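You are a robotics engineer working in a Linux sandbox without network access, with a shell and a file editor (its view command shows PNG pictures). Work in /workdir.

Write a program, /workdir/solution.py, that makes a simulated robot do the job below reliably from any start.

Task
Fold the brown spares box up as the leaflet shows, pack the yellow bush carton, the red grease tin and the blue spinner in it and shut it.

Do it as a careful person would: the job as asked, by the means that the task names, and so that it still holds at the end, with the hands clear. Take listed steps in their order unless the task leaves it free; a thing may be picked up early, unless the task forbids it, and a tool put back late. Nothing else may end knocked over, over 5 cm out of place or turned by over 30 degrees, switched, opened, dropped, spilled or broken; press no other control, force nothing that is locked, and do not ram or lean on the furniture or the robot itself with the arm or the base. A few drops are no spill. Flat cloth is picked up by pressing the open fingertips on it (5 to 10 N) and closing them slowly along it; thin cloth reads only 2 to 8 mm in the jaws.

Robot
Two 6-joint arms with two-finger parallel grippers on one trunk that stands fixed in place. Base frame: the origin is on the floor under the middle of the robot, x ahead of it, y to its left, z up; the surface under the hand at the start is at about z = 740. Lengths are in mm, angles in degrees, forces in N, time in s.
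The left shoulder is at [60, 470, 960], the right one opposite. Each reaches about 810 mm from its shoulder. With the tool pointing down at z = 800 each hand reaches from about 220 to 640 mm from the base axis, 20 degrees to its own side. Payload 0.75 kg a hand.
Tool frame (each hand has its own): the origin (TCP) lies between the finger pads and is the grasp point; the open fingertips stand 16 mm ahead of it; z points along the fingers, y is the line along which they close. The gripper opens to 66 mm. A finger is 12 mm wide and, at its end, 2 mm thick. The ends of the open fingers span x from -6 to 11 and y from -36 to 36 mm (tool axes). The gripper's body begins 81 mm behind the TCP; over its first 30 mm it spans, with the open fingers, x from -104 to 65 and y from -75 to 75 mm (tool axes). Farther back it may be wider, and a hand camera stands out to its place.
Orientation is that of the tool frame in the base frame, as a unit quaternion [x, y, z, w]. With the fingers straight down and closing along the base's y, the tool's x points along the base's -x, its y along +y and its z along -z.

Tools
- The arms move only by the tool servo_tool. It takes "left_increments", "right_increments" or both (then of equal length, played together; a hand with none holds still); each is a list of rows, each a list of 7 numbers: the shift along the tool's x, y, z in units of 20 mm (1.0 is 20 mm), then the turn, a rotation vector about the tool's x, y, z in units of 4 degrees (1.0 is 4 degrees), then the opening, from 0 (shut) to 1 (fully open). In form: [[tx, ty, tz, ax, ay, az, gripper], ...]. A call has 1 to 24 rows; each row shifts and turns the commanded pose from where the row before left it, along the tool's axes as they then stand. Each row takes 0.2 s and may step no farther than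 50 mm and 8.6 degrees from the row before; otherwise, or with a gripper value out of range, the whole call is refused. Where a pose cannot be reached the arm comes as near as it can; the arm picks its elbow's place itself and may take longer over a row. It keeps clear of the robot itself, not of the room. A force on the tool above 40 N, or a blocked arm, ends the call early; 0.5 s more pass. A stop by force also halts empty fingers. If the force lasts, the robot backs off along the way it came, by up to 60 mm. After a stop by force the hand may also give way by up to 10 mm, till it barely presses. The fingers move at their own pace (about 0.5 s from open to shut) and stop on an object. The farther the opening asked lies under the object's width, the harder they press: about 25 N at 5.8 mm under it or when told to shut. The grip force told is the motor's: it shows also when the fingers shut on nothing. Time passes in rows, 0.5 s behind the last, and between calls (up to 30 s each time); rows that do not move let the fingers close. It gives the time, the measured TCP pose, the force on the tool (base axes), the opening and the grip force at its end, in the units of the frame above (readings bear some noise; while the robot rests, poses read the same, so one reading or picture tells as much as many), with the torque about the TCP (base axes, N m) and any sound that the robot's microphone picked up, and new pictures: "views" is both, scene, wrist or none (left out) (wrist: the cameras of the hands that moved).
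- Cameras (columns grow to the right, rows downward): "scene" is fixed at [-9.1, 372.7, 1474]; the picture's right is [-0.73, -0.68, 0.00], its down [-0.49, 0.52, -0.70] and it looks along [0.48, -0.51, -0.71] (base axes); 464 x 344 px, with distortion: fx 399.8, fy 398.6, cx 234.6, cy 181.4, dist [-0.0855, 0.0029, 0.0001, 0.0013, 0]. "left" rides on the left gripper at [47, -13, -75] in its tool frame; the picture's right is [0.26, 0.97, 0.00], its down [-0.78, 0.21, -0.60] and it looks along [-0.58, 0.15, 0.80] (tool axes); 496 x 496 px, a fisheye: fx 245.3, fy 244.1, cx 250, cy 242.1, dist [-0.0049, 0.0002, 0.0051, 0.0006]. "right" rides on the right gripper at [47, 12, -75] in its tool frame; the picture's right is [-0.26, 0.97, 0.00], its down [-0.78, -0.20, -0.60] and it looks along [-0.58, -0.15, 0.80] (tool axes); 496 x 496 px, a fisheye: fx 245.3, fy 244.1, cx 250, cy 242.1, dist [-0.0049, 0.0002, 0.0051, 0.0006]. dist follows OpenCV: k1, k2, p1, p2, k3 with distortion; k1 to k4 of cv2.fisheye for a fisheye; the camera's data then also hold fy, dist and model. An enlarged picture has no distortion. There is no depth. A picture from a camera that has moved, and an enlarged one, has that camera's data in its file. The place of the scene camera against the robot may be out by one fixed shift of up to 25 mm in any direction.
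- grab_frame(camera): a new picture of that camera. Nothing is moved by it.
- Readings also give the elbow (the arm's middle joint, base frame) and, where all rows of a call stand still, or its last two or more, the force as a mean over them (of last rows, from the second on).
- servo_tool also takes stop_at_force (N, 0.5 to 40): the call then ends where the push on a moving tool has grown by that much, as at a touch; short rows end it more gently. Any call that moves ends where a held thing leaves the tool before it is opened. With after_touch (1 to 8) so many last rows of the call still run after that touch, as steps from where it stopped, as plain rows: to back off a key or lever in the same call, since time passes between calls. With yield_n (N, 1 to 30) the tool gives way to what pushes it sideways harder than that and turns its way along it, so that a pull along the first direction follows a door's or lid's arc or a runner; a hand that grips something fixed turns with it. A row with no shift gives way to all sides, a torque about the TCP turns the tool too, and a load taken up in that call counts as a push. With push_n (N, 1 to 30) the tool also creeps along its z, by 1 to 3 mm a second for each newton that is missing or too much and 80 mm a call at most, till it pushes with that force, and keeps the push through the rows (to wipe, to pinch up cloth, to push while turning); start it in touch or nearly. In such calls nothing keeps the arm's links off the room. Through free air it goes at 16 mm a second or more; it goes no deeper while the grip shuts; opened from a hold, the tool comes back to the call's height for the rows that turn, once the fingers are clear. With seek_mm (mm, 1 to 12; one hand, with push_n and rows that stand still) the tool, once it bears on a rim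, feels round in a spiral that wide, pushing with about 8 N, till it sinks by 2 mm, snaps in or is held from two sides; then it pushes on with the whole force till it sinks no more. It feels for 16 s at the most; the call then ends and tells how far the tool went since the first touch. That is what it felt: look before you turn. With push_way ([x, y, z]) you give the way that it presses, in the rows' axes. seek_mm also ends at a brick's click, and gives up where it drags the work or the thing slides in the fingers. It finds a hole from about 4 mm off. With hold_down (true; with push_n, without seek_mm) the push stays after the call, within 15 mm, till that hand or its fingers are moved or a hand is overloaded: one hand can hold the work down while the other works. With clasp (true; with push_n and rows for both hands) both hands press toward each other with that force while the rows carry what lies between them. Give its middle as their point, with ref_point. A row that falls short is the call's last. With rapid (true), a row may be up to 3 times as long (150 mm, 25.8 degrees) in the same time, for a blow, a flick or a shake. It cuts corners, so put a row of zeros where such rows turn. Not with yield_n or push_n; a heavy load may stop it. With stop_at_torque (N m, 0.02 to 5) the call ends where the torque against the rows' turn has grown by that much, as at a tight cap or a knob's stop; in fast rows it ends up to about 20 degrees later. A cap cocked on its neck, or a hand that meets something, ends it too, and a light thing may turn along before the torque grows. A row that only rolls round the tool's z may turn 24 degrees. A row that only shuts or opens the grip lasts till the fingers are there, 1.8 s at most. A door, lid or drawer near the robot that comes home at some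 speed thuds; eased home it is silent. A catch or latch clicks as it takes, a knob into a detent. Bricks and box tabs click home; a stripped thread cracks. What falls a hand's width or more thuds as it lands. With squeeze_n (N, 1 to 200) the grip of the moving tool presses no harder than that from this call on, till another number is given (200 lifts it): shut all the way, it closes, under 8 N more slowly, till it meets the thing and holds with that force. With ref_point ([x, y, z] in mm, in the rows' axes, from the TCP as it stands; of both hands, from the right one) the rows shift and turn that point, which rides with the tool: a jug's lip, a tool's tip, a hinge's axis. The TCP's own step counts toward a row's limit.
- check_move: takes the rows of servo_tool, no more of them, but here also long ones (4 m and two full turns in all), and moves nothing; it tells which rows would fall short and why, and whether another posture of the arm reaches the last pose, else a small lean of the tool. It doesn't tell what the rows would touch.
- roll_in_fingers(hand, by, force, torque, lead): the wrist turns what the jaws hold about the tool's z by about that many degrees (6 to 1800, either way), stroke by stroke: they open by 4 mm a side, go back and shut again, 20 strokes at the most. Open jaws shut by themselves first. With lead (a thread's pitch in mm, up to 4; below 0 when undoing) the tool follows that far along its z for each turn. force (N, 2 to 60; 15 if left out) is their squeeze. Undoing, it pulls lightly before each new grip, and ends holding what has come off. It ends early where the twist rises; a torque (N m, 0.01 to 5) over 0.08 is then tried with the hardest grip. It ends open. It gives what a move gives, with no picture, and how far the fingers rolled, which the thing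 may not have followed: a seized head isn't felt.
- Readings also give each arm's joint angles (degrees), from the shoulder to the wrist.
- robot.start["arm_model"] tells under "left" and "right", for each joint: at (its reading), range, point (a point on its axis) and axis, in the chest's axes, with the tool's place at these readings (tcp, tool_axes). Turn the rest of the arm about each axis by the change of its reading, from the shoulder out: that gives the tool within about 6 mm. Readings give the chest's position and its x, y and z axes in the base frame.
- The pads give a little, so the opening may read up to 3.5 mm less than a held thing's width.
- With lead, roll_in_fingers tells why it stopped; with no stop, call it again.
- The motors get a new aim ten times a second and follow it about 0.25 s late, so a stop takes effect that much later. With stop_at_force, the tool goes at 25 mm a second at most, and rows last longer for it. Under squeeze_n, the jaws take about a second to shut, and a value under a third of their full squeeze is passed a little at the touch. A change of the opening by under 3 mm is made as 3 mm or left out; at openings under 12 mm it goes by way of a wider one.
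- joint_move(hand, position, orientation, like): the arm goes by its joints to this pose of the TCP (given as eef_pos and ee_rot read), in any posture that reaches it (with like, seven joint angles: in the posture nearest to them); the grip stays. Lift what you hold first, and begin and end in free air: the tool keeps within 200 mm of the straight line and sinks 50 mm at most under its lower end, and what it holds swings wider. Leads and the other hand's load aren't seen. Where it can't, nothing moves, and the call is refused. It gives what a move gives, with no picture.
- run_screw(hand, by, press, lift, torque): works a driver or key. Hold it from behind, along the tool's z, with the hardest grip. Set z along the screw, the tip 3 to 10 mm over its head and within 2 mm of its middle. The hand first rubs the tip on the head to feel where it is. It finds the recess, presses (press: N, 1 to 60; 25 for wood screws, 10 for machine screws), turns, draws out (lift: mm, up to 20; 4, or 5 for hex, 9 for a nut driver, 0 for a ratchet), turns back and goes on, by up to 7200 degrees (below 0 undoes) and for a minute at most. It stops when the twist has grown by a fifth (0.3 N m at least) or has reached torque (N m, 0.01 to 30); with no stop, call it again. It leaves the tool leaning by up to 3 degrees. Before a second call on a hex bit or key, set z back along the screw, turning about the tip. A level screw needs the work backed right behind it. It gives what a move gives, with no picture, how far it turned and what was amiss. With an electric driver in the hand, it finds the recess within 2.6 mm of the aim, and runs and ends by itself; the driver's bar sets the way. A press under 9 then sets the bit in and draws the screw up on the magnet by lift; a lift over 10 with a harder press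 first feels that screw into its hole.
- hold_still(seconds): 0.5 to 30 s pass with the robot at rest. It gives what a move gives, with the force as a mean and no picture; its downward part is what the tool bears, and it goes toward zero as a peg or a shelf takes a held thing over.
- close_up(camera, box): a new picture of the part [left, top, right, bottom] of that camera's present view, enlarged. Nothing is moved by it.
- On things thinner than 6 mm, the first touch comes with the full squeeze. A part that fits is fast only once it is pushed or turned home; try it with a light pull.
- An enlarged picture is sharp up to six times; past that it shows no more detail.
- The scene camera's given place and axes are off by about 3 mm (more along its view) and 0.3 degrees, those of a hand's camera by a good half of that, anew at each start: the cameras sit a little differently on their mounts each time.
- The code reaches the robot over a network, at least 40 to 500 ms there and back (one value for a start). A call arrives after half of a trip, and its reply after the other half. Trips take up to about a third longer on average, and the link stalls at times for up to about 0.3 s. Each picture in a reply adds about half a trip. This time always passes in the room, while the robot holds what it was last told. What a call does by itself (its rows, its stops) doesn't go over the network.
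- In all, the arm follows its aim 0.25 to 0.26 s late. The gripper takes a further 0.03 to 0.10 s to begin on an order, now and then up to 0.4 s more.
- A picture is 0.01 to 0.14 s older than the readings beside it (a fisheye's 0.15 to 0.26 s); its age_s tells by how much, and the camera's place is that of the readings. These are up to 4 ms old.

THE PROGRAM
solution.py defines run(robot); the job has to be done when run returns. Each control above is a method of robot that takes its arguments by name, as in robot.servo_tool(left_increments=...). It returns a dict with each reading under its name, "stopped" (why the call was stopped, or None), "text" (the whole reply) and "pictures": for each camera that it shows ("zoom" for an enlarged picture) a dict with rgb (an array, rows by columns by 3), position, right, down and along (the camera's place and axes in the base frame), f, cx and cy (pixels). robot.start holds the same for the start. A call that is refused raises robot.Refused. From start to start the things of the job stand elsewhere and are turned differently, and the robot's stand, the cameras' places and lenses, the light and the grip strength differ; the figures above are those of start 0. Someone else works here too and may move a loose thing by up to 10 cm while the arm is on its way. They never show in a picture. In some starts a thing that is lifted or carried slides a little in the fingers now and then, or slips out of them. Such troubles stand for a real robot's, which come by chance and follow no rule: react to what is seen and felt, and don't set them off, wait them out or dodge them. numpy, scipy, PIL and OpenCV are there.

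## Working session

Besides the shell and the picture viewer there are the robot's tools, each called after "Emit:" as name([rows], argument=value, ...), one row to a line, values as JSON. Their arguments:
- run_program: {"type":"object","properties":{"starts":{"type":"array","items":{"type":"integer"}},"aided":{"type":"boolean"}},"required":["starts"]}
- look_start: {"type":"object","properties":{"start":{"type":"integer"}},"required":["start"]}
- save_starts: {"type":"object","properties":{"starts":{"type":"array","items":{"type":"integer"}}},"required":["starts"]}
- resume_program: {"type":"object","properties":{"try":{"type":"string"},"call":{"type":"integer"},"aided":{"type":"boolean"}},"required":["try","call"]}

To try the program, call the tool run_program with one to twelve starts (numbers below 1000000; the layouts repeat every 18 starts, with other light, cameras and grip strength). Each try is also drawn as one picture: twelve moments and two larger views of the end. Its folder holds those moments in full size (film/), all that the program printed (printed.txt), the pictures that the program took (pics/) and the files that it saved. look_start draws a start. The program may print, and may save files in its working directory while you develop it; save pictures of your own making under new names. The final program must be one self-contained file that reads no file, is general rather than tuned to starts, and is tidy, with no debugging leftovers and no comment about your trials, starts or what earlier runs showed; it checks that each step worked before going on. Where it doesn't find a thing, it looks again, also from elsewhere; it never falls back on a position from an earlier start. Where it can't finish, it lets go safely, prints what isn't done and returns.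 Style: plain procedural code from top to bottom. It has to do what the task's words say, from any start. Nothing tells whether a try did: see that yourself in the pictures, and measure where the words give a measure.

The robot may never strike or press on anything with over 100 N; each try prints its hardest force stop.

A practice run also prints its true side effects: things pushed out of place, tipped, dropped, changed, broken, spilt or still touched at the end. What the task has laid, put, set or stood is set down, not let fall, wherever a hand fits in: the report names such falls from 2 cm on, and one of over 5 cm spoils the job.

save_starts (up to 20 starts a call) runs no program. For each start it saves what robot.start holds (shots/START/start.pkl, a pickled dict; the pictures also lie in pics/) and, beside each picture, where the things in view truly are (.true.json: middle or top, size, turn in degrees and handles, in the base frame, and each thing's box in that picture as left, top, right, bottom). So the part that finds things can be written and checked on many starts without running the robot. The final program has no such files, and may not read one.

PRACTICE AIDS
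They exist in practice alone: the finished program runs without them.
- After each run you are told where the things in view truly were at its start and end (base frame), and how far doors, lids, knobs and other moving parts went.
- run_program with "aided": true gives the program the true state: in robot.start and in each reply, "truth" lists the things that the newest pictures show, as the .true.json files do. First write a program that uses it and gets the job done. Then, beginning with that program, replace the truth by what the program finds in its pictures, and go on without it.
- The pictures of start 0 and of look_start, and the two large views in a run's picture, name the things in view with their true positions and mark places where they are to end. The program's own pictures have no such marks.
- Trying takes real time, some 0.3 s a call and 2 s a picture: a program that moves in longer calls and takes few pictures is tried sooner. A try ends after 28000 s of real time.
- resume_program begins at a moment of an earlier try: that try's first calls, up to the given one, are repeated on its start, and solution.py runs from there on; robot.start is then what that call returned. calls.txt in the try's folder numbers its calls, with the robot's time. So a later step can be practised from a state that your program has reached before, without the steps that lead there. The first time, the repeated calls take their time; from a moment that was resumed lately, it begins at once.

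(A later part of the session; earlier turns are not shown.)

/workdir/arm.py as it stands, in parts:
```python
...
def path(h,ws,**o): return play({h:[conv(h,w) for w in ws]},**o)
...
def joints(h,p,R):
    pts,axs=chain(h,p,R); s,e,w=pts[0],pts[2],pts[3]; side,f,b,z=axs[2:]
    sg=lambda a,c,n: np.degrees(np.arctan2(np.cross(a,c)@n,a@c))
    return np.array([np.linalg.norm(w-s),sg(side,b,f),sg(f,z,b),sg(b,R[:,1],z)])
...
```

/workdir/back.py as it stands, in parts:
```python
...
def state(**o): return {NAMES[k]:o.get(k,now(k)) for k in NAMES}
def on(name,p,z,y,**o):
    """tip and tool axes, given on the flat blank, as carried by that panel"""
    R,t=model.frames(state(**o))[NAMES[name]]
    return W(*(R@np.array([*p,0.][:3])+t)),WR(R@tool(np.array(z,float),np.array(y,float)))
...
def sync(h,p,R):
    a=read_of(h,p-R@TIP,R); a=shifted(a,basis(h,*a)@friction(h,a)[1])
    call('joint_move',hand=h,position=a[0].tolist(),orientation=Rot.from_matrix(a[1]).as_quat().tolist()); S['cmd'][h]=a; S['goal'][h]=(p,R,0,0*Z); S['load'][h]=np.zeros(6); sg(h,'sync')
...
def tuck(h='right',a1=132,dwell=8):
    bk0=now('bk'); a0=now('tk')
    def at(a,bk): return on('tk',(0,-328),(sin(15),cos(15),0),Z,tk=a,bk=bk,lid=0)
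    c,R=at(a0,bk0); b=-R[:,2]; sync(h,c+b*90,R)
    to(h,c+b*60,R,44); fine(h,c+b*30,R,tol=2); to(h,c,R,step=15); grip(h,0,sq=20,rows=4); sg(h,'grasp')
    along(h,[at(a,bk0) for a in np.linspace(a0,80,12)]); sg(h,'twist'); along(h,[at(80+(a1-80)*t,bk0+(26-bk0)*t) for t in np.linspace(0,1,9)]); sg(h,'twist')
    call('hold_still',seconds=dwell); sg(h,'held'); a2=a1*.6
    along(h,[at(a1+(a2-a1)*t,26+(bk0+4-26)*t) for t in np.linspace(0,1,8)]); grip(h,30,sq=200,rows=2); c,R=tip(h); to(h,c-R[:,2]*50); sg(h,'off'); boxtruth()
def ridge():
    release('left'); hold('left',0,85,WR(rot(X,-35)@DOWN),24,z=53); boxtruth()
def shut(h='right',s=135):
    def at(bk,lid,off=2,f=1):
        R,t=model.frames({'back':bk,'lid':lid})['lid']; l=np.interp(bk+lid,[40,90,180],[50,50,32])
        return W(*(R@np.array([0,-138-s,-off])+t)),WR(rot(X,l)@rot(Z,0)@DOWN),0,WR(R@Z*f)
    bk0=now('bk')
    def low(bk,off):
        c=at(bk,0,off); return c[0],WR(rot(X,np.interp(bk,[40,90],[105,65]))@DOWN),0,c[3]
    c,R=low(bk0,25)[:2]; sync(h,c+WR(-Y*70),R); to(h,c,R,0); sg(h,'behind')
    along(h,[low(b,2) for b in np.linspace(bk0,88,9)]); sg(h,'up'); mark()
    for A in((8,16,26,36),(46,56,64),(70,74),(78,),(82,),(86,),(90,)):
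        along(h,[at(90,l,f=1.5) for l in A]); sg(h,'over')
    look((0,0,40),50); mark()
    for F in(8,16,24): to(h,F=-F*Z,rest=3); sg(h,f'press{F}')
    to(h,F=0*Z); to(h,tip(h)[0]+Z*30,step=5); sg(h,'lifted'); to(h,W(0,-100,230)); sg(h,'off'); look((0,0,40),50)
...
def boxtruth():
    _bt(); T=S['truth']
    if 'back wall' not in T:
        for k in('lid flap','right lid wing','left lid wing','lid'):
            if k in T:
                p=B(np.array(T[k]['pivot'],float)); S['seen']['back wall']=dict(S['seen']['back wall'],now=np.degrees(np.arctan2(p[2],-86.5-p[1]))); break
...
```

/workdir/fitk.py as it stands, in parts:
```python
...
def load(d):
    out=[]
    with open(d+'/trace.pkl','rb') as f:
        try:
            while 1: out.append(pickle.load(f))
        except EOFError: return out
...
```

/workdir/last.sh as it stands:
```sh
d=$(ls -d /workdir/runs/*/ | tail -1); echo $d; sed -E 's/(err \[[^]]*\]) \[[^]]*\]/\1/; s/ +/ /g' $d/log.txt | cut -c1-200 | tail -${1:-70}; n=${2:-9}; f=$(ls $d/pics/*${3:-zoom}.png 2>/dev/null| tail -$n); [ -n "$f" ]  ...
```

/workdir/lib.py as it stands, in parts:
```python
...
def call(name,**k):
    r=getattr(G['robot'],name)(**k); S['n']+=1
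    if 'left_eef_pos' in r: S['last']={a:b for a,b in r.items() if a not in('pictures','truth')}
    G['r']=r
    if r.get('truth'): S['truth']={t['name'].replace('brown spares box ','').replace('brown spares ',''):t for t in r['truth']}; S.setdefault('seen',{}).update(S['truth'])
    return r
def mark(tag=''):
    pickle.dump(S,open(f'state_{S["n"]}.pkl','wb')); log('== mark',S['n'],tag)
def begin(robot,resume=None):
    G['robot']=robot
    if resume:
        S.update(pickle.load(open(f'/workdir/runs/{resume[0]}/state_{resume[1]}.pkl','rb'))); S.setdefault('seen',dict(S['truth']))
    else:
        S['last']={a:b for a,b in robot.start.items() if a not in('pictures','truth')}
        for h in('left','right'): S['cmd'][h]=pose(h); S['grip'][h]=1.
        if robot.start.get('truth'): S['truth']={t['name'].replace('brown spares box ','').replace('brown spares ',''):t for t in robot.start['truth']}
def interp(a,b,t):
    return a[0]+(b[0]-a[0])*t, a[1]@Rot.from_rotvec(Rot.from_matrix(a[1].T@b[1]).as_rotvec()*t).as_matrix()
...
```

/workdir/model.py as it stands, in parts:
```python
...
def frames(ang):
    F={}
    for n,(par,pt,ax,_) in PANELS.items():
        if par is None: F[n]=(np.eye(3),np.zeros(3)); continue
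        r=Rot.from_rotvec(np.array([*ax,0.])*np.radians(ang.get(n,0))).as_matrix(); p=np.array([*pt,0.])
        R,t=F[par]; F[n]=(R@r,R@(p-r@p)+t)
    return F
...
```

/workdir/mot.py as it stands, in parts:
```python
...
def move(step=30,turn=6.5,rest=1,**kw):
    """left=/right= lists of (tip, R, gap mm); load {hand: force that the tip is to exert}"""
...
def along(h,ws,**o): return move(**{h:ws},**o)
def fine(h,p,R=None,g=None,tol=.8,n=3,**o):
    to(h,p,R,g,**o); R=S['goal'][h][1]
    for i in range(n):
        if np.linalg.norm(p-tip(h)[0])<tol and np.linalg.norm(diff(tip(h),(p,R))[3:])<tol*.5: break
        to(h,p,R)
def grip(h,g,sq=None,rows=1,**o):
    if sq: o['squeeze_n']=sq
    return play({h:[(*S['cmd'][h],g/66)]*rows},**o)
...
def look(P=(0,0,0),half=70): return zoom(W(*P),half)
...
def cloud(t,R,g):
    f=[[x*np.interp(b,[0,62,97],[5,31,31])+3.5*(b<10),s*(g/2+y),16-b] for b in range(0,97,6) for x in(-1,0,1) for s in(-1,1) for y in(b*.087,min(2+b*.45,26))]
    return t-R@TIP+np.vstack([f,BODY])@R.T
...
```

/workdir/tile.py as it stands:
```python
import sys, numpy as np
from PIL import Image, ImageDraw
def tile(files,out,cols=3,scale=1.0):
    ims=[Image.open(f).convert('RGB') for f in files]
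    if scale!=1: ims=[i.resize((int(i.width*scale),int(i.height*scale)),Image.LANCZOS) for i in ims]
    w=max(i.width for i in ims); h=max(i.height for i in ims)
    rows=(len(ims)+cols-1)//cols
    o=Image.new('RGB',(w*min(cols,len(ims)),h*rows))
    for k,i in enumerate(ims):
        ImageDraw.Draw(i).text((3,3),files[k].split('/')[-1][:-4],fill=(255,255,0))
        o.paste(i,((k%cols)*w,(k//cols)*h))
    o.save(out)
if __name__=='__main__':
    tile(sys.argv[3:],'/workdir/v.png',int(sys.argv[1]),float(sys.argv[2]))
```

```bash
cd /workdir && cat > t2.py <<'EOF'
from back import *
S.update(pickle.load(open('runs/075_start11/state_367.pkl','rb')))
h='right'
for name,su in(('wF',1),('wN',-1)):
  for bk in(30,45,60,75):
    for beta in(22,35,45,60,75):
      for s in(1,-1):
        ws=[on(name,(su*113,-272),(sin(-su*beta),cos(beta),0),s*Z,**{name:a},bk=bk,lid=0) for a in np.linspace(0,157,9)]
        J=np.array([joints(h,w[0]-w[1]@TIP,w[1]) for w in ws])
        R,t=model.frames(state(bk=bk,lid=0))['lid']; c=cloud(*ws[-1],3); q=(np.array([B(x) for x in c])-t)@R
        m=(abs(q[:,0])<77.5)&(q[:,1]>-301)&(q[:,1]<-138); k=(abs(q[:,0])<68)&(q[:,1]>-343)&(q[:,1]<-301)
        low=min(cloud(*w,3)[:,2].min() for w in ws)-748
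        ok=(J[:,0]<575)&(J[:,0]>240)&(J[:,2]<122)&(abs(J[:,3])<170)&(J[:,2]>12)
        if s==1: print(name,bk,beta,s,''.join('x.'[int(o)] for o in ok),'L',J[:,0].min().round(),J[:,0].max().round(),'pitch',J[::2,2].round(),'fr',J[::2,1].round(),'roll',J[::2,3].round(),'lid',q[m,2].min().round(),'tuck',np.r_[99,q[k,2]].min().round(),'low',low.round())
EOF
python3 t2.py
```

```text
wF 30 22 1 .......x. L 325.0 550.0 pitch [94. 84. 64. 43. 40.] fr [56. 46. 44. 57. 95.] roll [ -21.  -53.  -89. -139.  145.] lid 0.0 tuck -12.0 low 68.0
wF 30 35 1 xx....... L 296.0 595.0 pitch [112.  98.  68.  33.  28.] fr [ 56.  38.  28.  37. 123.] roll [ -10.  -44.  -76. -117.  124.] lid 2.0 tuck -26.0 low 59.0
wF 30 45 1 xxx....x. L 281.0 626.0 pitch [125. 113.  74.  30.  24.] fr [ 59.  34.  18.  14. 159.] roll [ -3. -38. -68. -91.  95.] lid 4.0 tuck -27.0 low 52.0
wF 30 60 1 xxxx..... L 278.0 667.0 pitch [137. 128.  85.  37.  31.] fr [  59.   27.    5.  -18. -149.] roll [ -3. -35. -59. -57.  54.] lid -18.0 tuck -26.0 low 39.0
wF 30 75 1 xxxx..... L 297.0 700.0 pitch [148. 137.  99.  50.  46.] fr [  58.   17.   -7.  -36. -120.] roll [ -3. -40. -54. -38.  38.] lid -18.0 tuck -21.0 low 26.0
wF 45 22 1 ........x L 359.0 564.0 pitch [93. 88. 70. 46. 27.] fr [46. 33. 25. 25. 56.] roll [  -4.  -33.  -66. -103. -172.] lid 0.0 tuck -12.0 low 129.0
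wF 45 35 1 xxx.....x L 336.0 608.0 pitch [116. 110.  81.  45.   8.] fr [50. 29. 13.  4. 42.] roll [   9.  -25.  -56.  -81. -153.] lid 2.0 tuck -26.0 low 122.0
wF 45 45 1 xxxx....x L 326.0 639.0 pitch [125. 123.  91.  50.   9.] fr [ 52.  26.   5. -12. -87.] roll [ 10. -22. -52. -66. -20.] lid 4.0 tuck -27.0 low 107.0
wF 45 60 1 xxxxx.... L 326.0 679.0 pitch [137. 134. 109.  60.  30.] fr [ 55.  20.  -6. -29. -99.] roll [ 12. -25. -50. -50.  -1.] lid -18.0 tuck -26.0 low 80.0
wF 45 75 1 xxxxx.... L 342.0 711.0 pitch [148. 144. 125.  73.  50.] fr [ 59.  12. -19. -40. -97.] roll [ 15. -29. -53. -41.   4.] lid -18.0 tuck -21.0 low 54.0
wF 60 22 1 xxxx..... L 415.0 600.0 pitch [101. 105.  86.  61.  35.] fr [35. 22.  9.  3.  8.] roll [  16.  -14.  -48.  -80. -122.] lid 0.0 tuck -12.0 low 159.0
wF 60 35 1 xxxxx.... L 397.0 643.0 pitch [119. 121. 105.  66.  29.] fr [ 41.  20.   0. -13. -23.] roll [ 22. -12. -44. -67. -89.] lid 2.0 tuck -26.0 low 158.0
wF 60 45 1 xxxxx.... L 389.0 672.0 pitch [127. 129. 118.  72.  32.] fr [ 44.  17.  -7. -23. -50.] roll [ 23. -13. -45. -60. -61.] lid 4.0 tuck -27.0 low 140.0
wF 60 60 1 xxxxxx... L 387.0 709.0 pitch [138. 140. 127.  83.  45.] fr [ 51.  13. -18. -35. -73.] roll [ 26. -15. -47. -53. -35.] lid -18.0 tuck -26.0 low 106.0
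wF 60 75 1 xxxxxx... L 397.0 737.0 pitch [148. 151. 135.  95.  61.] fr [ 60.   7. -30. -46. -83.] roll [ 32. -19. -52. -50. -22.] lid -18.0 tuck -21.0 low 75.0
wF 75 22 1 xxxxxx... L 484.0 652.0 pitch [114. 117. 112.  84.  56.] fr [ 25.  11.  -2. -10. -12.] roll [  31.   -4.  -39.  -70. -104.] lid 0.0 tuck -12.0 low 178.0
wF 75 35 1 xxxxxxx.. L 468.0 692.0 pitch [123. 127. 121.  92.  53.] fr [ 32.  10. -11. -23. -31.] roll [ 33.  -4. -40. -66. -86.] lid 2.0 tuck -26.0 low 177.0
wF 75 45 1 xxxxxxx.. L 460.0 719.0 pitch [130. 135. 127.  99.  54.] fr [ 37.   9. -18. -31. -46.] roll [ 35.  -4. -42. -65. -72.] lid 4.0 tuck -27.0 low 164.0
wF 75 60 1 xxxxxxx.. L 454.0 752.0 pitch [139. 147. 136. 110.  61.] fr [ 47.   7. -29. -46. -64.] roll [ 40.  -5. -47. -67. -55.] lid -18.0 tuck -26.0 low 126.0
wF 75 75 1 xxxxxxx.. L 456.0 775.0 pitch [148. 158. 143. 117.  72.] fr [ 61.   5. -43. -60. -78.] roll [ 49.  -8. -55. -72. -43.] lid -18.0 tuck -21.0 low 91.0
wN 30 22 1 xxx...... L 166.0 383.0 pitch [58. 32. 40. 58. 73.] fr [125. 102.  60.  51.  54.] roll [-95. -22.  55.  95. 123.] lid 0.0 tuck -15.0 low 69.0
wN 30 35 1 xxx...... L 134.0 428.0 pitch [68. 13. 35. 63. 83.] fr [156. 131.  34.  36.  44.] roll [-109.  -38.   86.  110.  131.] lid 2.0 tuck -28.0 low 61.0
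wN 30 45 1 xxx...... L 125.0 460.0 pitch [79. 10. 37. 69. 92.] fr [-178. -127.   13.   26.   39.] roll [-112. -131.  110.  119.  136.] lid 4.0 tuck -27.0 low 54.0
wN 30 60 1 xxx...... L 144.0 503.0 pitch [ 87.  31.  48.  81. 106.] fr [-142.  -85.   -9.   14.   32.] roll [-108. -160.  134.  129.  140.] lid -17.0 tuck -27.0 low 42.0
wN 30 75 1 xx....... L 188.0 540.0 pitch [ 87.  50.  62.  93. 120.] fr [-114.  -73.  -20.    5.   26.] roll [-108. -162.  147.  135.  142.] lid -19.0 tuck -22.0 low 29.0
wN 45 22 1 xx....... L 200.0 411.0 pitch [23. 20. 43. 61. 72.] fr [114.  34.  24.  31.  42.] roll [-65.  57. 100. 126. 149.] lid 0.0 tuck -15.0 low 129.0
wN 45 35 1 xx....... L 172.0 456.0 pitch [24. 20. 50. 72. 86.] fr [180. -24.   4.  20.  36.] roll [-120.  121.  122.  136.  154.] lid 2.0 tuck -28.0 low 125.0
wN 45 45 1 xx....... L 163.0 488.0 pitch [38. 31. 58. 82. 97.] fr [-149.  -47.   -7.   14.   32.] roll [-140.  149.  133.  141.  157.] lid 4.0 tuck -27.0 low 115.0
wN 45 60 1 xx....... L 174.0 531.0 pitch [ 61.  49.  71.  97. 113.] fr [-124.  -57.  -17.    6.   29.] roll [-144.  166.  144.  146.  160.] lid -17.0 tuck -27.0 low 98.0
wN 45 75 1 x.x....xx L 208.0 566.0 pitch [ 77.  66.  85. 112. 130.] fr [-108.  -60.  -25.   -0.   27.] roll [-142.  174.  149.  147.  162.] lid -19.0 tuck -22.0 low 79.0
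wN 60 22 1 ........x L 272.0 464.0 pitch [16. 39. 59. 73. 78.] fr [ 5. -7.  3. 15. 28.] roll [ 50. 101. 126. 150. 173.] lid 0.0 tuck -15.0 low 159.0
wN 60 35 1 ........x L 249.0 507.0 pitch [17. 46. 71. 88. 94.] fr [-71. -29.  -8.   9.  27.] roll [133. 125. 136. 154. 175.] lid 2.0 tuck -28.0 low 158.0
wN 60 45 1 x.......x L 238.0 537.0 pitch [ 31.  54.  80. 100. 106.] fr [-93. -40. -15.   5.  27.] roll [160. 138. 141. 156. 177.] lid 4.0 tuck -27.0 low 157.0
wN 60 60 1 x......xx L 238.0 576.0 pitch [ 53.  68.  94. 119. 125.] fr [-100.  -50.  -23.    1.   28.] roll [ 177.  150.  145.  157. -179.] lid -17.0 tuck -27.0 low 136.0
wN 60 75 1 x....xxxx L 255.0 607.0 pitch [ 72.  82. 108. 139. 146.] fr [-98. -56. -30.  -6.  37.] roll [-174.  157.  146.  155. -169.] lid -19.0 tuck -22.0 low 112.0
wN 75 22 1 .......x. L 358.0 532.0 pitch [40. 62. 81. 92. 91.] fr [-18. -16.  -7.   4.  17.] roll [  74.  110.  137.  165. -167.] lid 0.0 tuck -15.0 low 178.0
wN 75 35 1 .......x. L 336.0 571.0 pitch [ 39.  69.  94. 110. 109.] fr [-45. -30. -15.   2.  20.] roll [ 103.  122.  141.  166. -166.] lid 2.0 tuck -28.0 low 177.0
wN 75 45 1 .....xxxx L 323.0 598.0 pitch [ 44.  75. 104. 127. 123.] fr [-63. -38. -21.  -1.  24.] roll [ 124.  129.  142.  166. -163.] lid 4.0 tuck -27.0 low 176.0
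wN 75 60 1 .....xxxx L 312.0 632.0 pitch [ 57.  86. 119. 145. 143.] fr [-81. -48. -30.  -5.  35.] roll [ 145.  137.  139.  163. -153.] lid -17.0 tuck -27.0 low 162.0
wN 75 75 1 ....xxxxx L 314.0 656.0 pitch [ 73.  97. 133. 156. 152.] fr [-89. -57. -43. -13.  46.] roll [ 159.  141.  132.  158. -145.] lid -19.0 tuck -22.0 low 136.0
```

```bash
cd /workdir && cat >> back.py <<'EOF'
def flap(h,name,beta,a1,bks,dwell=9,p=(113,-271),b0=12):
    bk0=now('bk'); a0=now(name); su=1 if name=='wF' else -1
    def at(a,bk,b): return on(name,(su*p[0],p[1]),(sin(-su*b),cos(b),0),Z,**{name:a},bk=bk,lid=0)
    c,R=at(a0,bk0,0); b=-R[:,2]; sync(h,c+b*120,R)
    to(h,c+b*95,R,44); fine(h,c+b*70,R,tol=2); to(h,c,R,step=15); sg(h,'astride')
    along(h,[(*at(a0,bk0+(bks[0]-bk0)*t,b0*t),44-34*t) for t in np.linspace(0,1,5)]); fine(h,*at(a0,bks[0],b0),n=1); grip(h,0,sq=20,rows=4); sg(h,'grasp')
    if a0<60: along(h,[at(a,bks[0],b0) for a in np.linspace(a0,76,11)]); sg(h,'twist')
    along(h,[(*at(70,bks[0],b0),8),at(70,bks[0],beta)]); fine(h,*at(70,bks[0],beta),n=1); grip(h,0,sq=200,rows=4); sg(h,'regrip')
    for A in(np.linspace(76,130,9),(136,142,148),(152,a1)):
        along(h,[at(a,np.interp(a,[76,150],bks),beta) for a in A]); sg(h,'twist')
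    fine(h,*at(a1,bks[1],beta),n=2); look((0,-200,150),50)
    call('hold_still',seconds=dwell); sg(h,'held'); a2=a1*.6
    along(h,[at(a1+(a2-a1)*t,bks[1]+(bk0+6-bks[1])*t,beta) for t in np.linspace(0,1,9)]); grip(h,30,sq=200,rows=2); c,R=tip(h); to(h,c-R[:,2]*100); sg(h,'off'); boxtruth()
EOF
cat > solution.py <<'EOF'
import sys; sys.path.insert(0,'/workdir')
from back import *
import back
@guarded
def run(robot):
    begin(robot,('075_start11',367)); G['strict']=0; boxtruth(); h='right'
    flap(h,'wF',33,158,(45,58)); mark()
    flap(h,'wN',33,158,(60,55),b0=22); look((0,-200,100)); mark()
EOF
```

```text
(no output)
```

Emit:
resume_program(try="075_start11", call=367, aided=true)

```text
start 11: the program ran to its end; ended at 978 s after 49 calls; force stops 0; side effects: spares box is still touched; picture: runs/082_start11/film.png
truly, at the start (base frame, mm): brown spares box middle [402.0, -103.0, 749.0], turned -180.0 degrees; yellow bush carton middle [435.0, 186.0, 758.0], turned -17.0 degrees; brown spares box inside top [402.0, -105.0, 751.0], turned -180.0 degrees; red grease tin middle [329.0, 254.0, 755.0], turned -84.0 degrees; blue spinner middle [360.0, 171.0, 758.0], turned -111.0 degrees; brown spares box right side middle [295.0, -103.0, 749.0], turned to -0.0 degrees (shut 90.0, open 0.0); black work board middle [402.0, -150.0, 744.0], turned -90.0 degrees; brown spares box right front ear middle [295.0, 9.0, 749.0], turned to -0.0 degrees (shut 90.0, open 0.0); brown spares box front wall middle [402.0, 9.0, 749.0], turned to -0.0 degrees (shut 90.0, open 0.0); brown spares box right back ear middle [295.0, -215.0, 749.0], turned to 0.0 degrees (shut 90.0, open 0.0); brown spares box back wall middle [402.0, -216.0, 749.0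], turned to -0.0 degrees (shut 90.0, open 0.0); brown spares box wall top middle [402.0, 38.0, 749.0], turned to 0.0 degrees (shut 90.0, open 0.0); brown spares box left side middle [509.0, -103.0, 749.0], turned to -0.0 degrees (shut 90.0, open 0.0); brown spares box inner wall middle [402.0, 66.0, 749.0], turned to 0.0 degrees (shut 90.0, open 0.0); brown spares box left front ear middle [509.0, 9.0, 749.0], turned to -0.0 degrees (shut 90.0, open 0.0); purple plug middle [493.0, 341.0, 746.0], turned 90.0 degrees
truly, at the end (base frame, mm): brown spares box middle [398.0, 3.0, 749.0], turned -177.0 degrees; yellow bush carton middle [296.0, 444.0, 750.0], turned -90.0 degrees; brown spares box inside top [398.0, 1.0, 751.0], turned -177.0 degrees; blue spinner middle [298.0, 288.0, 750.0], turned -109.0 degrees; brown spares box inner wall middle [394.0, 82.0, 776.0], turned to 99.1 degrees (shut 90.0, open 0.0); brown spares box front wall middle [394.0, 89.0, 775.0], turned to 89.5 degrees (shut 90.0, open 0.0); brown spares box wall top middle [394.0, 86.0, 801.0], turned to 80.0 degrees (shut 90.0, open 0.0); brown spares box right front ear middle [342.0, 84.0, 775.0], turned to 89.6 degrees (shut 90.0, open 0.0); brown spares box left side middle [479.0, 6.0, 775.0], turned to 91.4 degrees (shut 90.0, open 0.0); brown spares box right side middle [316.0, -1.0, 775.0], turned to 89.5 degrees (shut 90.0, open 0.0); brown spares box left back ear middle [454.0, -79.0, 774.0], turned to 88.9 degrees (shut 90.0, open 0.0); brown spares box right back ear middle [349.0, -84.0, 775.0], turned to 87.5 degrees (shut 90.0, open 0.0); brown spares box back wall middle [403.0, -104.0, 765.0], turned to 38.6 degrees (shut 90.0, open 0.0); brown spares box lid flap middle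 [410.0, -268.0, 896.0], turned to 1.2 degrees (shut 90.0, open 0.0); brown spares box right lid wing middle [330.0, -181.0, 849.0], turned to 92.0 degrees (shut 90.0, open 0.0); black work board middle [402.0, -149.0, 744.0], turned -90.0 degrees
truly, parts that move: brown spares box right side turns from 90 (shut) to 0 (open) degrees: -0 at the start, -0 to 89.6 on the way, 89.5 at the end; brown spares box right front ear turns from 90 (shut) to 0 (open) degrees: -0 at the start, -0 to 89.6 on the way, 89.6 at the end; brown spares box front wall turns from 90 (shut) to 0 (open) degrees: -0 at the start, -0 to 89.5 on the way, 89.5 at the end; brown spares box right back ear turns from 90 (shut) to 0 (open) degrees: 0 at the start, 0 to 87.6 on the way, 87.5 at the end; brown spares box back wall turns from 90 (shut) to 0 (open) degrees: -0 at the start, -0 to 60.5 on the way, 38.6 at the end; brown spares box wall top turns from 90 (shut) to 0 (open) degrees: 0 at the start, 0 to 80 on the way, 80 at the end; brown spares box left side turns from 90 (shut) to 0 (open) degrees: -0 at the start, -0 to 91.5 on the way, 91.4 at the end; brown spares box inner wall turns from 90 (shut) to 0 (open) degrees: 0 at the start, 0 to 99.1 on the way, 99.1 at the end
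```

```bash
cd /workdir && ./last.sh 70 | sed -E 's/ (fw|in|eFB|eNB|eNF|eFF|top)=[0-9]+//g'
```

```text
/workdir/runs/082_start11/
368 sync r [ 86.7 -305.3 211.3] err [ 0.4 -1.9 -5.1] F [13. -1. -2.] g 29.9 0.1 | box[-0. -0. 0.] y2 t0 bk=38 wF=76 sF=92 tk=1 sN=90
371 astride r [ 86.2 -209.5 142. ] err [-0.1 -0.1 0.3] F [-10. -3. 3.] g 43.9 0.0 | box[-0. -0. 0.] y2 t0 bk=38 wF=76 sF=92 tk=1 sN=90
375 grasp r [ 85.2 -193.4 154. ] err [-1.2 -0.8 -0.7] F [ 4. 1. -0.] g 0.0 20.1 | box[-0. -0. 0.] y2 t0 bk=38 wF=76 sF=92 tk=1 sN=90
379 regrip r [ 90.1 -193.8 156.8] err [ 0.5 -0.5 2.8] F [-3. -1. -1.] g 0.0 20.2 | box[-0. -0. 0.] y2 t0 bk=38 wF=76 sF=92 tk=1 sN=90
380 twist r [ 54.5 -172.4 166.1] err [-0.2 -0.8 0.2] F [11. 8. -2.] g 0.0 20.5 | box[-0. -0. 0.] y2 t0 bk=38 wF=76 sF=92 tk=1 sN=90
381 twist r [ 47.2 -170.4 165.7] err [-0.2 -1.1 -0.2] F [10. 9. -2.] g 0.0 20.1 | box[-0. -0. 0.] y2 t0 bk=38 wF=76 sF=92 tk=1 sN=90
382 twist r [ 43.9 -173.6 163. ] err [-0.7 -0.6 -0.5] F [ 8. 9. -2.] g 0.0 20.5 | box[-0. -0. 0.] y2 t0 bk=38 wF=76 sF=92 tk=1 sN=90
387 held r [ 44.5 -174. 163. ] err [-0.1 -1. -0.5] F [-2. -2. 1.] g 0.0 20.3 | box[-0. -0. 0.] y2 t0 bk=38 wF=76 sF=92 tk=1 sN=90
390 off r [ 70.1 -216.9 253.2] err [-0.6 -1.4 0.6] F [ 0. -0. -6.] g 30.0 0.0 | box[-0. -0. 0.] y2 t0 bk=38 wF=76 sF=91 tk=1 sN=90
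== mark 390 
391 sync r [-113.4 -325.1 188.7] err [-0.4 -0.3 -0.9] F [ 7. -1. -1.] g 30.0 0.0 | box[-0. -0. 0.] y2 t0 bk=38 sF=91 tk=1 sN=90
395 astride r [-114.5 -232.3 113.9] err [-1.5 -1.4 -1. ] F [-6. -4. 3.] g 44.0 0.0 | box[-0. -0. 0.] y2 t0 bk=38 sF=91 tk=1 sN=90
399 grasp r [-112.1 -177.4 160.5] err [0.9 1.4 0.7] F [ 4. 5. -0.] g 2.0 26.1 | box[-0. -0. 0.] y2 t0 bk=59 sF=91 lid=2 tk=1 sN=90
400 twist r [ -87.9 -149.3 176.4] err [-1.8 -0.4 -0.6] F [-7. -8. -2.] g 2.0 25.8 | box[-0. -0. 0.] y2 t0 bk=59 sF=91 lid=1 tk=1 wN=74 sN=90
404 regrip r [ -90.1 -151.4 175.1] err [-0.5 -1.5 -1.3] F [ 6. 10. -0.] g 2.0 26.3 | box[-0. -0. 0.] y2 t0 bk=60 sF=91 lid=2 tk=1 wN=67 sN=90
405 twist r [ -58.8 -164.6 168.8] err [-4.1 1.5 0.1] F [-9. -6. 1.] g 1.9 26.0 | box[-0. -0. 0.] y2 t0 bk=57 sF=91 tk=1 wN=128 sN=90
406 twist r [ -52.6 -176.2 162.5] err [-5.2 0.3 0.4] F [-2. 0. 5.] g 2.1 26.1 | box[-0. -0. 0.] y2 t0 bk=55 sF=91 lid=1 tk=-19 wN=143 sN=90
407 twist r [ -49.1 -181.7 158.6] err [-4.5 -0.2 -0.1] F [-1. -0. 6.] g 2.0 26.5 | box[ 1. -0. 0.] y2 t0 bk=55 sF=91 tk=-32 wN=155 sN=90
412 held r [ -44.7 -181.7 158.9] err [-0.1 -0.2 0.1] F [-10. -7. 6.] g 2.1 26.0 | box[2. 1. 0.] y3 t0 bk=57 sF=91 lid=-3 tk=-28 wN=155 sN=90
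415 off r [ -68.2 -217.3 252.1] err [ 0.9 -0.9 0.8] F [ 1. 2. -6.] g 30.0 0.1 | box[2. 1. 0.] y3 t0 bk=39 sF=91 tk=1 wN=92 sN=90
== mark 416 
```

View /workdir/v.png

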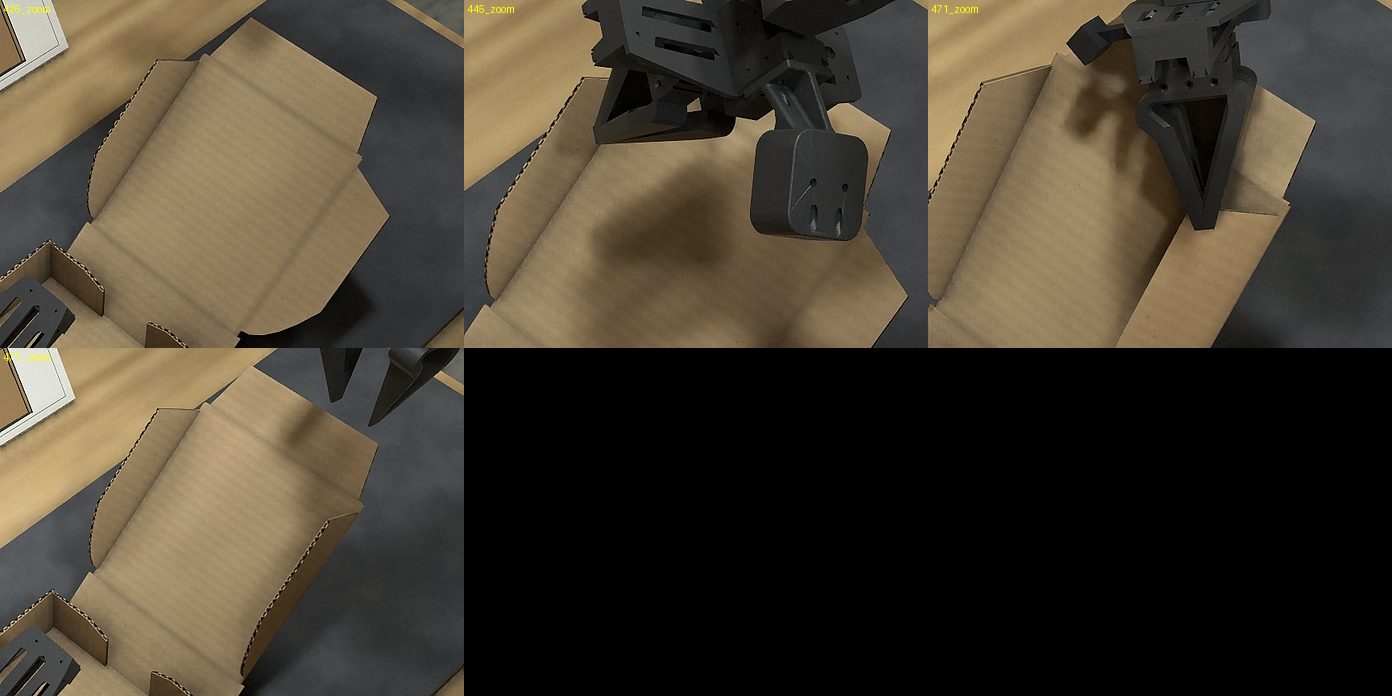

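```bash
cd /workdir && cat >> back.py <<'EOF'
def flap(h,name,beta,a1,bks,dwell=9,p=(113,-271),b0=12):
    bk0=now('bk'); a0=now(name); su=1 if name=='wF' else -1
    def at(a,bk,b): return on(name,(su*p[0],p[1]),(sin(-su*b),cos(b),0),Z,**{name:a},bk=bk,lid=0)
    c,R=at(a0,bk0,0 if a0<50 else beta); b=-R[:,2]; sync(h,c+b*120,R)
    to(h,c+b*95,R,44); fine(h,c+b*70,R,tol=2); to(h,c,R,step=15); sg(h,'astride')
    if a0<50:
        along(h,[(*at(a0,bk0+(bks[0]-bk0)*t,b0*t),44-34*t) for t in np.linspace(0,1,5)]); fine(h,*at(a0,bks[0],b0),n=1); grip(h,0,sq=20,rows=4); sg(h,'grasp')
        along(h,[at(a,bks[0],b0) for a in np.linspace(a0,76,11)]); sg(h,'twist')
        along(h,[(*at(70,bks[0],b0),8),at(70,bks[0],beta)]); fine(h,*at(70,bks[0],beta),n=1); grip(h,0,sq=200,rows=4); sg(h,'regrip')
    else: grip(h,0,sq=200,rows=4); sg(h,'grasp'); to(h,*at(76,bks[0],beta))
    for A in(np.linspace(76,130,9),(136,142,148),(152,a1)):
        along(h,[at(a,np.interp(a,[76,150],bks),beta) for a in A]); sg(h,'twist')
    call('hold_still',seconds=dwell); sg(h,'held'); a2=a1*.6
    along(h,[at(a1+(a2-a1)*t,bks[1]+(bk0+6-bks[1])*t,beta) for t in np.linspace(0,1,9)]); grip(h,30,sq=200,rows=2); c,R=tip(h); to(h,c-R[:,2]*100); sg(h,'off'); boxtruth()
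def lidpt(bk,lid,s,off=2,f=1):
    R,t=model.frames({'back':bk,'lid':lid})['lid']; l=np.interp(bk+lid,[40,90,130,180],[105,65,48,35])
    return W(*(R@np.array([0,-138-s,-off])+t)),WR(rot(X,l)@DOWN),0,WR(R@Z*f)
def shut(h='right',s=125):
    bk0=now('bk'); o='left'
    c,R=lidpt(bk0,0,s,25)[:2]; sync(h,c+WR(-Y*70),R); to(h,c,R,0); sg(h,'behind')
    along(h,[lidpt(b,0,s) for b in np.linspace(bk0,88,9)]); sg(h,'up'); mark()
    for A in((8,16,26),(32,36),(40,44),(48,52)):
        along(h,[lidpt(90,l,s,f=1.5) for l in A]); sg(h,'over')
    look((0,0,60),50); mark()
    Q=WR(rot(X,-60)@DOWN); to(o,F=0*Z); along(o,[(W(0,100,65),),(W(0,108,82),Q)]); sg(o,'aside')
    along(h,[lidpt(90,l,s,f=1.5) for l in(60,70)]); sg(h,'over')
    to(o,W(0,70,80),Q,step=8); sg(o,'tuck'); look((0,40,60),40)
    move(left=[(W(0,74,62),Q)],right=[lidpt(90,78,s,f=2)],step=5); sg(h,'enter'); sg(o)
    to(o,W(0,130,90),Q); sg(o,'away'); look((0,40,60),40); mark()
    for l in(84,90): along(h,[lidpt(90,l,s,f=2)]); sg(h,'over')
    for F in(8,16,24): to(h,F=-F*Z,rest=3); sg(h,f'press{F}')
    to(h,F=0*Z); to(h,tip(h)[0]+Z*30,step=5); sg(h,'lifted'); to(h,W(0,-100,230)); sg(h,'off'); call('hold_still',seconds=10); sg(h); look((0,0,40),50)
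EOF
cat > solution.py <<'EOF'
import sys; sys.path.insert(0,'/workdir')
from back import *
import back
@guarded
def run(robot):
    begin(robot,('075_start11',367)); G['strict']=0; boxtruth(); h='right'
    flap(h,'wF',33,159,(45,58)); mark()
    flap(h,'wN',33,159,(60,55),b0=22); ridge(); mark()
    tuck(); mark(); shut()
EOF
```

```text
(no output)
```

Emit:
resume_program(try="075_start11", call=367, aided=true)

```text
start 11: the program ran to its end; ended at 1007 s after 55 calls; force stops 0; side effects: spares box roll is still touched; picture: runs/083_start11/film.png
truly, at the start (base frame, mm): brown spares box middle [402.0, -103.0, 749.0], turned -180.0 degrees; yellow bush carton middle [435.0, 186.0, 758.0], turned -17.0 degrees; brown spares box inside top [402.0, -105.0, 751.0], turned -180.0 degrees; red grease tin middle [329.0, 254.0, 755.0], turned -84.0 degrees; blue spinner middle [360.0, 171.0, 758.0], turned -111.0 degrees; brown spares box right side middle [295.0, -103.0, 749.0], turned to -0.0 degrees (shut 90.0, open 0.0); black work board middle [402.0, -150.0, 744.0], turned -90.0 degrees; brown spares box right front ear middle [295.0, 9.0, 749.0], turned to -0.0 degrees (shut 90.0, open 0.0); brown spares box front wall middle [402.0, 9.0, 749.0], turned to -0.0 degrees (shut 90.0, open 0.0); brown spares box right back ear middle [295.0, -215.0, 749.0], turned to 0.0 degrees (shut 90.0, open 0.0); brown spares box back wall middle [402.0, -216.0, 749.0], turned to -0.0 degrees (shut 90.0, open 0.0); brown spares box wall top middle [402.0, 38.0, 749.0], turned to 0.0 degrees (shut 90.0, open 0.0); brown spares box left side middle [509.0, -103.0, 749.0], turned to -0.0 degrees (shut 90.0, open 0.0); brown spares box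 inner wall middle [402.0, 66.0, 749.0], turned to 0.0 degrees (shut 90.0, open 0.0); brown spares box left front ear middle [509.0, 9.0, 749.0], turned to -0.0 degrees (shut 90.0, open 0.0); purple plug middle [493.0, 341.0, 746.0], turned 90.0 degrees
truly, at the end (base frame, mm): brown spares box middle [397.0, 1.0, 749.0], turned -177.0 degrees; brown spares box inside top [397.0, 0.0, 751.0], turned -177.0 degrees; red grease tin middle [297.0, 372.0, 750.0], turned -80.0 degrees; blue spinner middle [298.0, 288.0, 750.0], turned -109.0 degrees; brown spares box wall top middle [394.0, 84.0, 801.0], turned to 82.7 degrees (shut 90.0, open 0.0); brown spares box front wall middle [394.0, 88.0, 775.0], turned to 90.5 degrees (shut 90.0, open 0.0); brown spares box inner wall middle [394.0, 81.0, 776.0], turned to 96.4 degrees (shut 90.0, open 0.0); brown spares box right front ear middle [341.0, 82.0, 775.0], turned to 90.0 degrees (shut 90.0, open 0.0); brown spares box lid flap middle [408.0, -244.0, 901.0], turned to 78.1 degrees (shut 90.0, open 0.0); brown spares box left side middle [478.0, 5.0, 775.0], turned to 91.4 degrees (shut 90.0, open 0.0); brown spares box right side middle [316.0, -2.0, 775.0], turned to 89.5 degrees (shut 90.0, open 0.0); brown spares box right lid wing middle [330.0, -183.0, 849.0], turned to 93.3 degrees (shut 90.0, open 0.0); brown spares box lid middle [406.0, -189.0, 832.0], turned to -0.4 degrees (shut 90.0, open 0.0); brown spares box left lid wing middle [482.0, -176.0, 849.0], turned to 91.4 degrees (shut 90.0, open 0.0); brown spares box left back ear middle [453.0, -80.0, 774.0], turned to 88.9 degrees (shut 90.0, open 0.0); brown spares box right back ear middle [348.0, -85.0, 775.0], turned to 87.5 degrees (shut 90.0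, open 0.0)
truly, parts that move: brown spares box right side turns from 90 (shut) to 0 (open) degrees: -0 at the start, -0 to 89.6 on the way, 89.5 at the end; brown spares box right front ear turns from 90 (shut) to 0 (open) degrees: -0 at the start, -0 to 90.1 on the way, 90 at the end; brown spares box front wall turns from 90 (shut) to 0 (open) degrees: -0 at the start, -0 to 90.5 on the way, 90.5 at the end; brown spares box right back ear turns from 90 (shut) to 0 (open) degrees: 0 at the start, 0 to 87.5 on the way, 87.5 at the end; brown spares box back wall turns from 90 (shut) to 0 (open) degrees: -0 at the start, -0 to 59.6 on the way, 26.1 at the end; brown spares box wall top turns from 90 (shut) to 0 (open) degrees: 0 at the start, 0 to 82.7 on the way, 82.7 at the end; brown spares box left side turns from 90 (shut) to 0 (open) degrees: -0 at the start, -0 to 91.5 on the way, 91.4 at the end; brown spares box inner wall turns from 90 (shut) to 0 (open) degrees: 0 at the start, 0 to 99.1 on the way, 96.4 at the end
```

```bash
cd /workdir && ./last.sh 70 | sed -E 's/ (fw|in|eFB|eNB|eNF|eFF|top)=[0-9]+//g'
```

```text
/workdir/runs/083_start11/
368 sync r [ 101. -248.5 258.9] err [-1.6 0.3 5. ] F [-16. -5. -5.] g 29.9 0.1 | box[-0. -0. 0.] y2 t0 bk=38 wF=76 sF=92 tk=1 sN=90
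371 astride r [ 86. -209.5 142.5] err [-0.4 -0.1 0.7] F [2. 0. 5.] g 43.9 0.0 | box[-0. -0. 0.] y2 t0 bk=38 wF=76 sF=92 tk=1 sN=90
372 grasp r [ 85.7 -209.7 141.8] err [-0.6 -0.2 0. ] F [-3. -2. 3.] g 2.0 26.0 | box[-0. -0. 0.] y2 t0 bk=38 wF=74 sF=92 tk=1 sN=90
374 twist r [ 53.9 -172.5 165.9] err [-0.8 -1. -0.1] F [11. 9. -2.] g 2.0 26.0 | box[-0. -0. 0.] y2 t0 bk=52 wF=128 sF=92 lid=2 tk=1 sN=90
375 twist r [ 46.8 -172.6 164.7] err [-0.6 -3.3 -1.2] F [11. 9. -3.] g 2.1 26.0 | box[-0. -0. 0.] y2 t0 bk=54 wF=144 sF=92 lid=2 tk=-11 sN=90
376 twist r [ 44.2 -179.1 160.8] err [-0.2 -5.6 -2.4] F [10. 10. -4.] g 2.4 25.8 | box[-0. -0. 0.] y2 t0 bk=54 wF=152 sF=92 tk=-34 sN=90
377 held r [ 43.1 -179.7 160.9] err [-1.3 -6.2 -2.3] F [ 9. 8. -5.] g 2.3 25.8 | box[-0. -0. 0.] y2 t0 bk=55 wF=153 sF=92 tk=-35 sN=90
380 off r [ 67. -215.6 253.6] err [-1. -0.5 1.3] F [ 1. 1. -7.] g 29.9 0.1 | box[-0. -0. 0.] y2 t0 bk=38 wF=91 sF=92 tk=-18 sN=90
== mark 380 
381 sync r [-113.2 -325.6 188.5] err [-0.2 -0.8 -1. ] F [ 8. -2. -2.] g 29.9 0.1 | box[-0. -0. 0.] y2 t0 bk=38 sF=92 tk=-18 sN=90
385 astride r [-112.5 -230.2 115.7] err [0.5 0.7 0.8] F [-2. -2. 4.] g 43.9 0.1 | box[-0. -0. 0.] y2 t0 bk=38 sF=92 tk=-18 sN=90
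389 grasp r [-113.2 -179.6 159.8] err [-0.2 -0.9 -0. ] F [ 3. 4. -0.] g 2.0 20.7 | box[-0. -0. 0.] y2 t0 bk=58 sF=91 lid=2 tk=-18 sN=90
390 twist r [ -88.1 -148.8 177.1] err [-2. 0.1 0.1] F [-8. -7. -3.] g 2.1 21.3 | box[-0. -0. 0.] y2 t0 bk=59 sF=91 lid=2 tk=-18 wN=73 sN=90
394 regrip r [ -90.3 -150.1 175.8] err [-0.7 -0.3 -0.6] F [ 5. 11. -0.] g 2.0 25.7 | box[-0. -0. 0.] y2 t0 bk=59 sF=91 lid=2 tk=-18 wN=67 sN=90
395 twist r [ -57.4 -164. 169.6] err [-2.7 2.1 0.9] F [-7. -5. 1.] g 1.9 26.2 | box[-0. -0. 0.] y2 t0 bk=57 sF=91 tk=-18 wN=128 sN=90
396 twist r [ -50.3 -175.4 162.7] err [-2.9 1.1 0.5] F [2. 2. 4.] g 2.0 25.9 | box[-0. -0. 0.] y2 t0 bk=54 sF=91 lid=3 tk=-22 wN=145 sN=90
397 twist r [ -47. -181.4 158.9] err [-2.6 0.5 0.5] F [-1. -0. 3.] g 2.0 26.2 | box[-0. -0. 0.] y2 t0 bk=53 sF=91 lid=2 tk=-31 wN=156 sN=90
398 held r [ -46.5 -183.4 157.7] err [-2.1 -1.5 -0.8] F [-1. -1. 3.] g 2.0 26.4 | box[ 1. -0. 0.] y2 t0 bk=53 sF=91 lid=2 tk=-29 wN=156 sN=90
401 off r [ -67.7 -217.2 251. ] err [ 0.4 -1.3 -1.2] F [-0. 0. -6.] g 29.9 0.1 | box[ 1. -0. 0.] y3 t0 bk=39 sF=91 tk=1 wN=93 sN=90
410 hold l [ 2.3 82.2 53.5] err [ 0.4 -1.3 -0.2] F [-1. 3. 26.] g 0.0 20.7 | box[-0. -0. 0.] y3 t0 bk=39 sF=91 tk=1 wN=93 sN=90
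== mark 410 
411 sync r [ -23.1 -341.7 205.6] err [ 0.1 -0.1 -1.3] F [ 8. -1. -1.] g 29.9 0.0 | box[0. 0. 0.] y3 t0 bk=39 sF=91 tk=1 wN=93 sN=90
415 grasp r [ 1. -275.2 150.9] err [ 1. -0.4 -0.3] F [-8. -1. 2.] g 1.9 26.3 | box[0. 0. 0.] y3 t0 wF=91 sF=91 tk=2 wN=93 sN=90
416 twist r [ 0.3 -240.8 158.9] err [0.3 0.4 1.4] F [-6. -9. 0.] g 2.0 25.5 | box[-0. -1. 0.] y2 t0 wF=91 sF=91 lid=2 tk=78 wN=93 sN=90
417 twist r [ -0.2 -253.7 104.6] err [-0.2 0.5 0.4] F [ -8. -11. 4.] g 1.9 26.1 | box[-0. -1. 0.] y2 t0 bk=26 wF=91 sF=91 tk=131 wN=93 sN=90
418 held r [ 0.3 -253.3 104.7] err [0.3 1. 0.5] F [-6. -9. 4.] g 1.9 26.5 | box[-0. -1. 0.] y3 t0 bk=26 wF=91 sF=91 tk=132 wN=93 sN=90
421 off r [ -14.6 -204. 207.3] err [-2. 1.5 -1.7] F [ 0. 1. -6.] g 29.9 0.1 | box[-0. -1. 0.] y3 t0 wF=91 sF=91 tk=78 wN=93 sN=90
== mark 421 
EXC Refused('it found no way there; nothing moved') ['run:9', 'shut:163', 'sync:43', 'call:19', 'call:68', '_answer:54']
```

View /workdir/v.png

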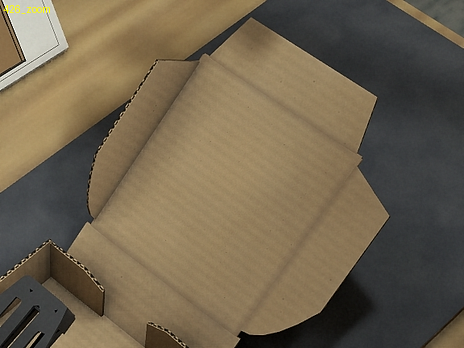

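```bash
cd /workdir && python3 - <<'EOF'
s=open('back.py').read()
s=s.replace("[105,65,48,35]","[84,62,48,35]").replace("def shut(h='right',s=125):","def shut(h='right',s=135):").replace("c,R=lidpt(bk0,0,s,25)[:2]; sync(h,c+WR(-Y*70),R); to(h,c,R,0); sg(h,'behind')","c,R=lidpt(bk0,0,s,14)[:2]; to(h,W(0,-300,230)); sync(h,c+WR(-Y*80+Z*20),R); to(h,c+WR(-Y*60),R,0); to(h,c,R,0); sg(h,'behind')")
open('back.py','w').write(s)
EOF
cat > solution.py <<'EOF'
import sys; sys.path.insert(0,'/workdir')
from back import *
import back
@guarded
def run(robot):
    begin(robot,('083_start11',421)); G['strict']=0; boxtruth(); h='right'; log(now('bk'))
    shut()
EOF
```

```text
(no output)
```

Emit:
resume_program(try="083_start11", call=421, aided=true)

```text
start 11: the program ran to its end; ended at 1065 s after 28 calls; force stops 0; side effects: none; picture: runs/084_start11/film.png
truly, at the start (base frame, mm): brown spares box middle [402.0, -103.0, 749.0], turned -180.0 degrees; yellow bush carton middle [435.0, 186.0, 758.0], turned -17.0 degrees; brown spares box inside top [402.0, -105.0, 751.0], turned -180.0 degrees; red grease tin middle [329.0, 254.0, 755.0], turned -84.0 degrees; blue spinner middle [360.0, 171.0, 758.0], turned -111.0 degrees; brown spares box right side middle [295.0, -103.0, 749.0], turned to -0.0 degrees (shut 90.0, open 0.0); black work board middle [402.0, -150.0, 744.0], turned -90.0 degrees; brown spares box right front ear middle [295.0, 9.0, 749.0], turned to -0.0 degrees (shut 90.0, open 0.0); brown spares box front wall middle [402.0, 9.0, 749.0], turned to -0.0 degrees (shut 90.0, open 0.0); brown spares box right back ear middle [295.0, -215.0, 749.0], turned to 0.0 degrees (shut 90.0, open 0.0); brown spares box back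 wall middle [402.0, -216.0, 749.0], turned to -0.0 degrees (shut 90.0, open 0.0); brown spares box wall top middle [402.0, 38.0, 749.0], turned to 0.0 degrees (shut 90.0, open 0.0); brown spares box left side middle [509.0, -103.0, 749.0], turned to -0.0 degrees (shut 90.0, open 0.0); brown spares box inner wall middle [402.0, 66.0, 749.0], turned to 0.0 degrees (shut 90.0, open 0.0); brown spares box left front ear middle [509.0, 9.0, 749.0], turned to -0.0 degrees (shut 90.0, open 0.0); purple plug middle [493.0, 341.0, 746.0], turned 90.0 degrees
truly, at the end (base frame, mm): brown spares box middle [397.0, -2.0, 749.0], turned -177.0 degrees; yellow bush carton middle [296.0, 444.0, 750.0], turned -90.0 degrees; brown spares box inside top [397.0, -4.0, 751.0], turned -177.0 degrees; red grease tin middle [297.0, 372.0, 750.0], turned -80.0 degrees; blue spinner middle [298.0, 288.0, 750.0], turned -109.0 degrees; brown spares box wall top middle [393.0, 81.0, 801.0], turned to 83.0 degrees (shut 90.0, open 0.0); brown spares box front wall middle [393.0, 84.0, 775.0], turned to 89.5 degrees (shut 90.0, open 0.0); brown spares box inner wall middle [393.0, 77.0, 776.0], turned to 96.2 degrees (shut 90.0, open 0.0); brown spares box lid flap middle [394.0, 73.0, 773.0], turned to 85.3 degrees (shut 90.0, open 0.0); brown spares box right front ear middle [341.0, 79.0, 775.0], turned to 89.6 degrees (shut 90.0, open 0.0); brown spares box lid middle [397.0, -9.0, 797.0], turned to 94.5 degrees (shut 90.0, open 0.0); brown spares box left side middle [478.0, 1.0, 775.0], turned to 91.4 degrees (shut 90.0, open 0.0); brown spares box left lid wing middle [474.0, -3.0, 778.0], turned to 90.8 degrees (shut 90.0, open 0.0); brown spares box right side middle [315.0,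 -6.0, 775.0], turned to 89.7 degrees (shut 90.0, open 0.0); brown spares box right lid wing middle [321.0, -10.0, 778.0], turned to 92.5 degrees (shut 90.0, open 0.0); brown spares box back wall middle [401.0, -90.0, 775.0], turned to 87.7 degrees (shut 90.0, open 0.0)
truly, parts that move: brown spares box right side turns from 90 (shut) to 0 (open) degrees: -0 at the start, -0 to 89.7 on the way, 89.7 at the end; brown spares box right front ear turns from 90 (shut) to 0 (open) degrees: -0 at the start, -0 to 90.1 on the way, 89.6 at the end; brown spares box front wall turns from 90 (shut) to 0 (open) degrees: -0 at the start, -0 to 90.5 on the way, 89.5 at the end; brown spares box right back ear turns from 90 (shut) to 0 (open) degrees: 0 at the start, 0 to 87.5 on the way, 87.5 at the end; brown spares box back wall turns from 90 (shut) to 0 (open) degrees: -0 at the start, -0 to 90.5 on the way, 87.7 at the end; brown spares box wall top turns from 90 (shut) to 0 (open) degrees: 0 at the start, 0 to 83 on the way, 83 at the end; brown spares box left side turns from 90 (shut) to 0 (open) degrees: -0 at the start, -0 to 91.5 on the way, 91.4 at the end; brown spares box inner wall turns from 90 (shut) to 0 (open) degrees: 0 at the start, 0 to 99.1 on the way, 96.2 at the end
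```

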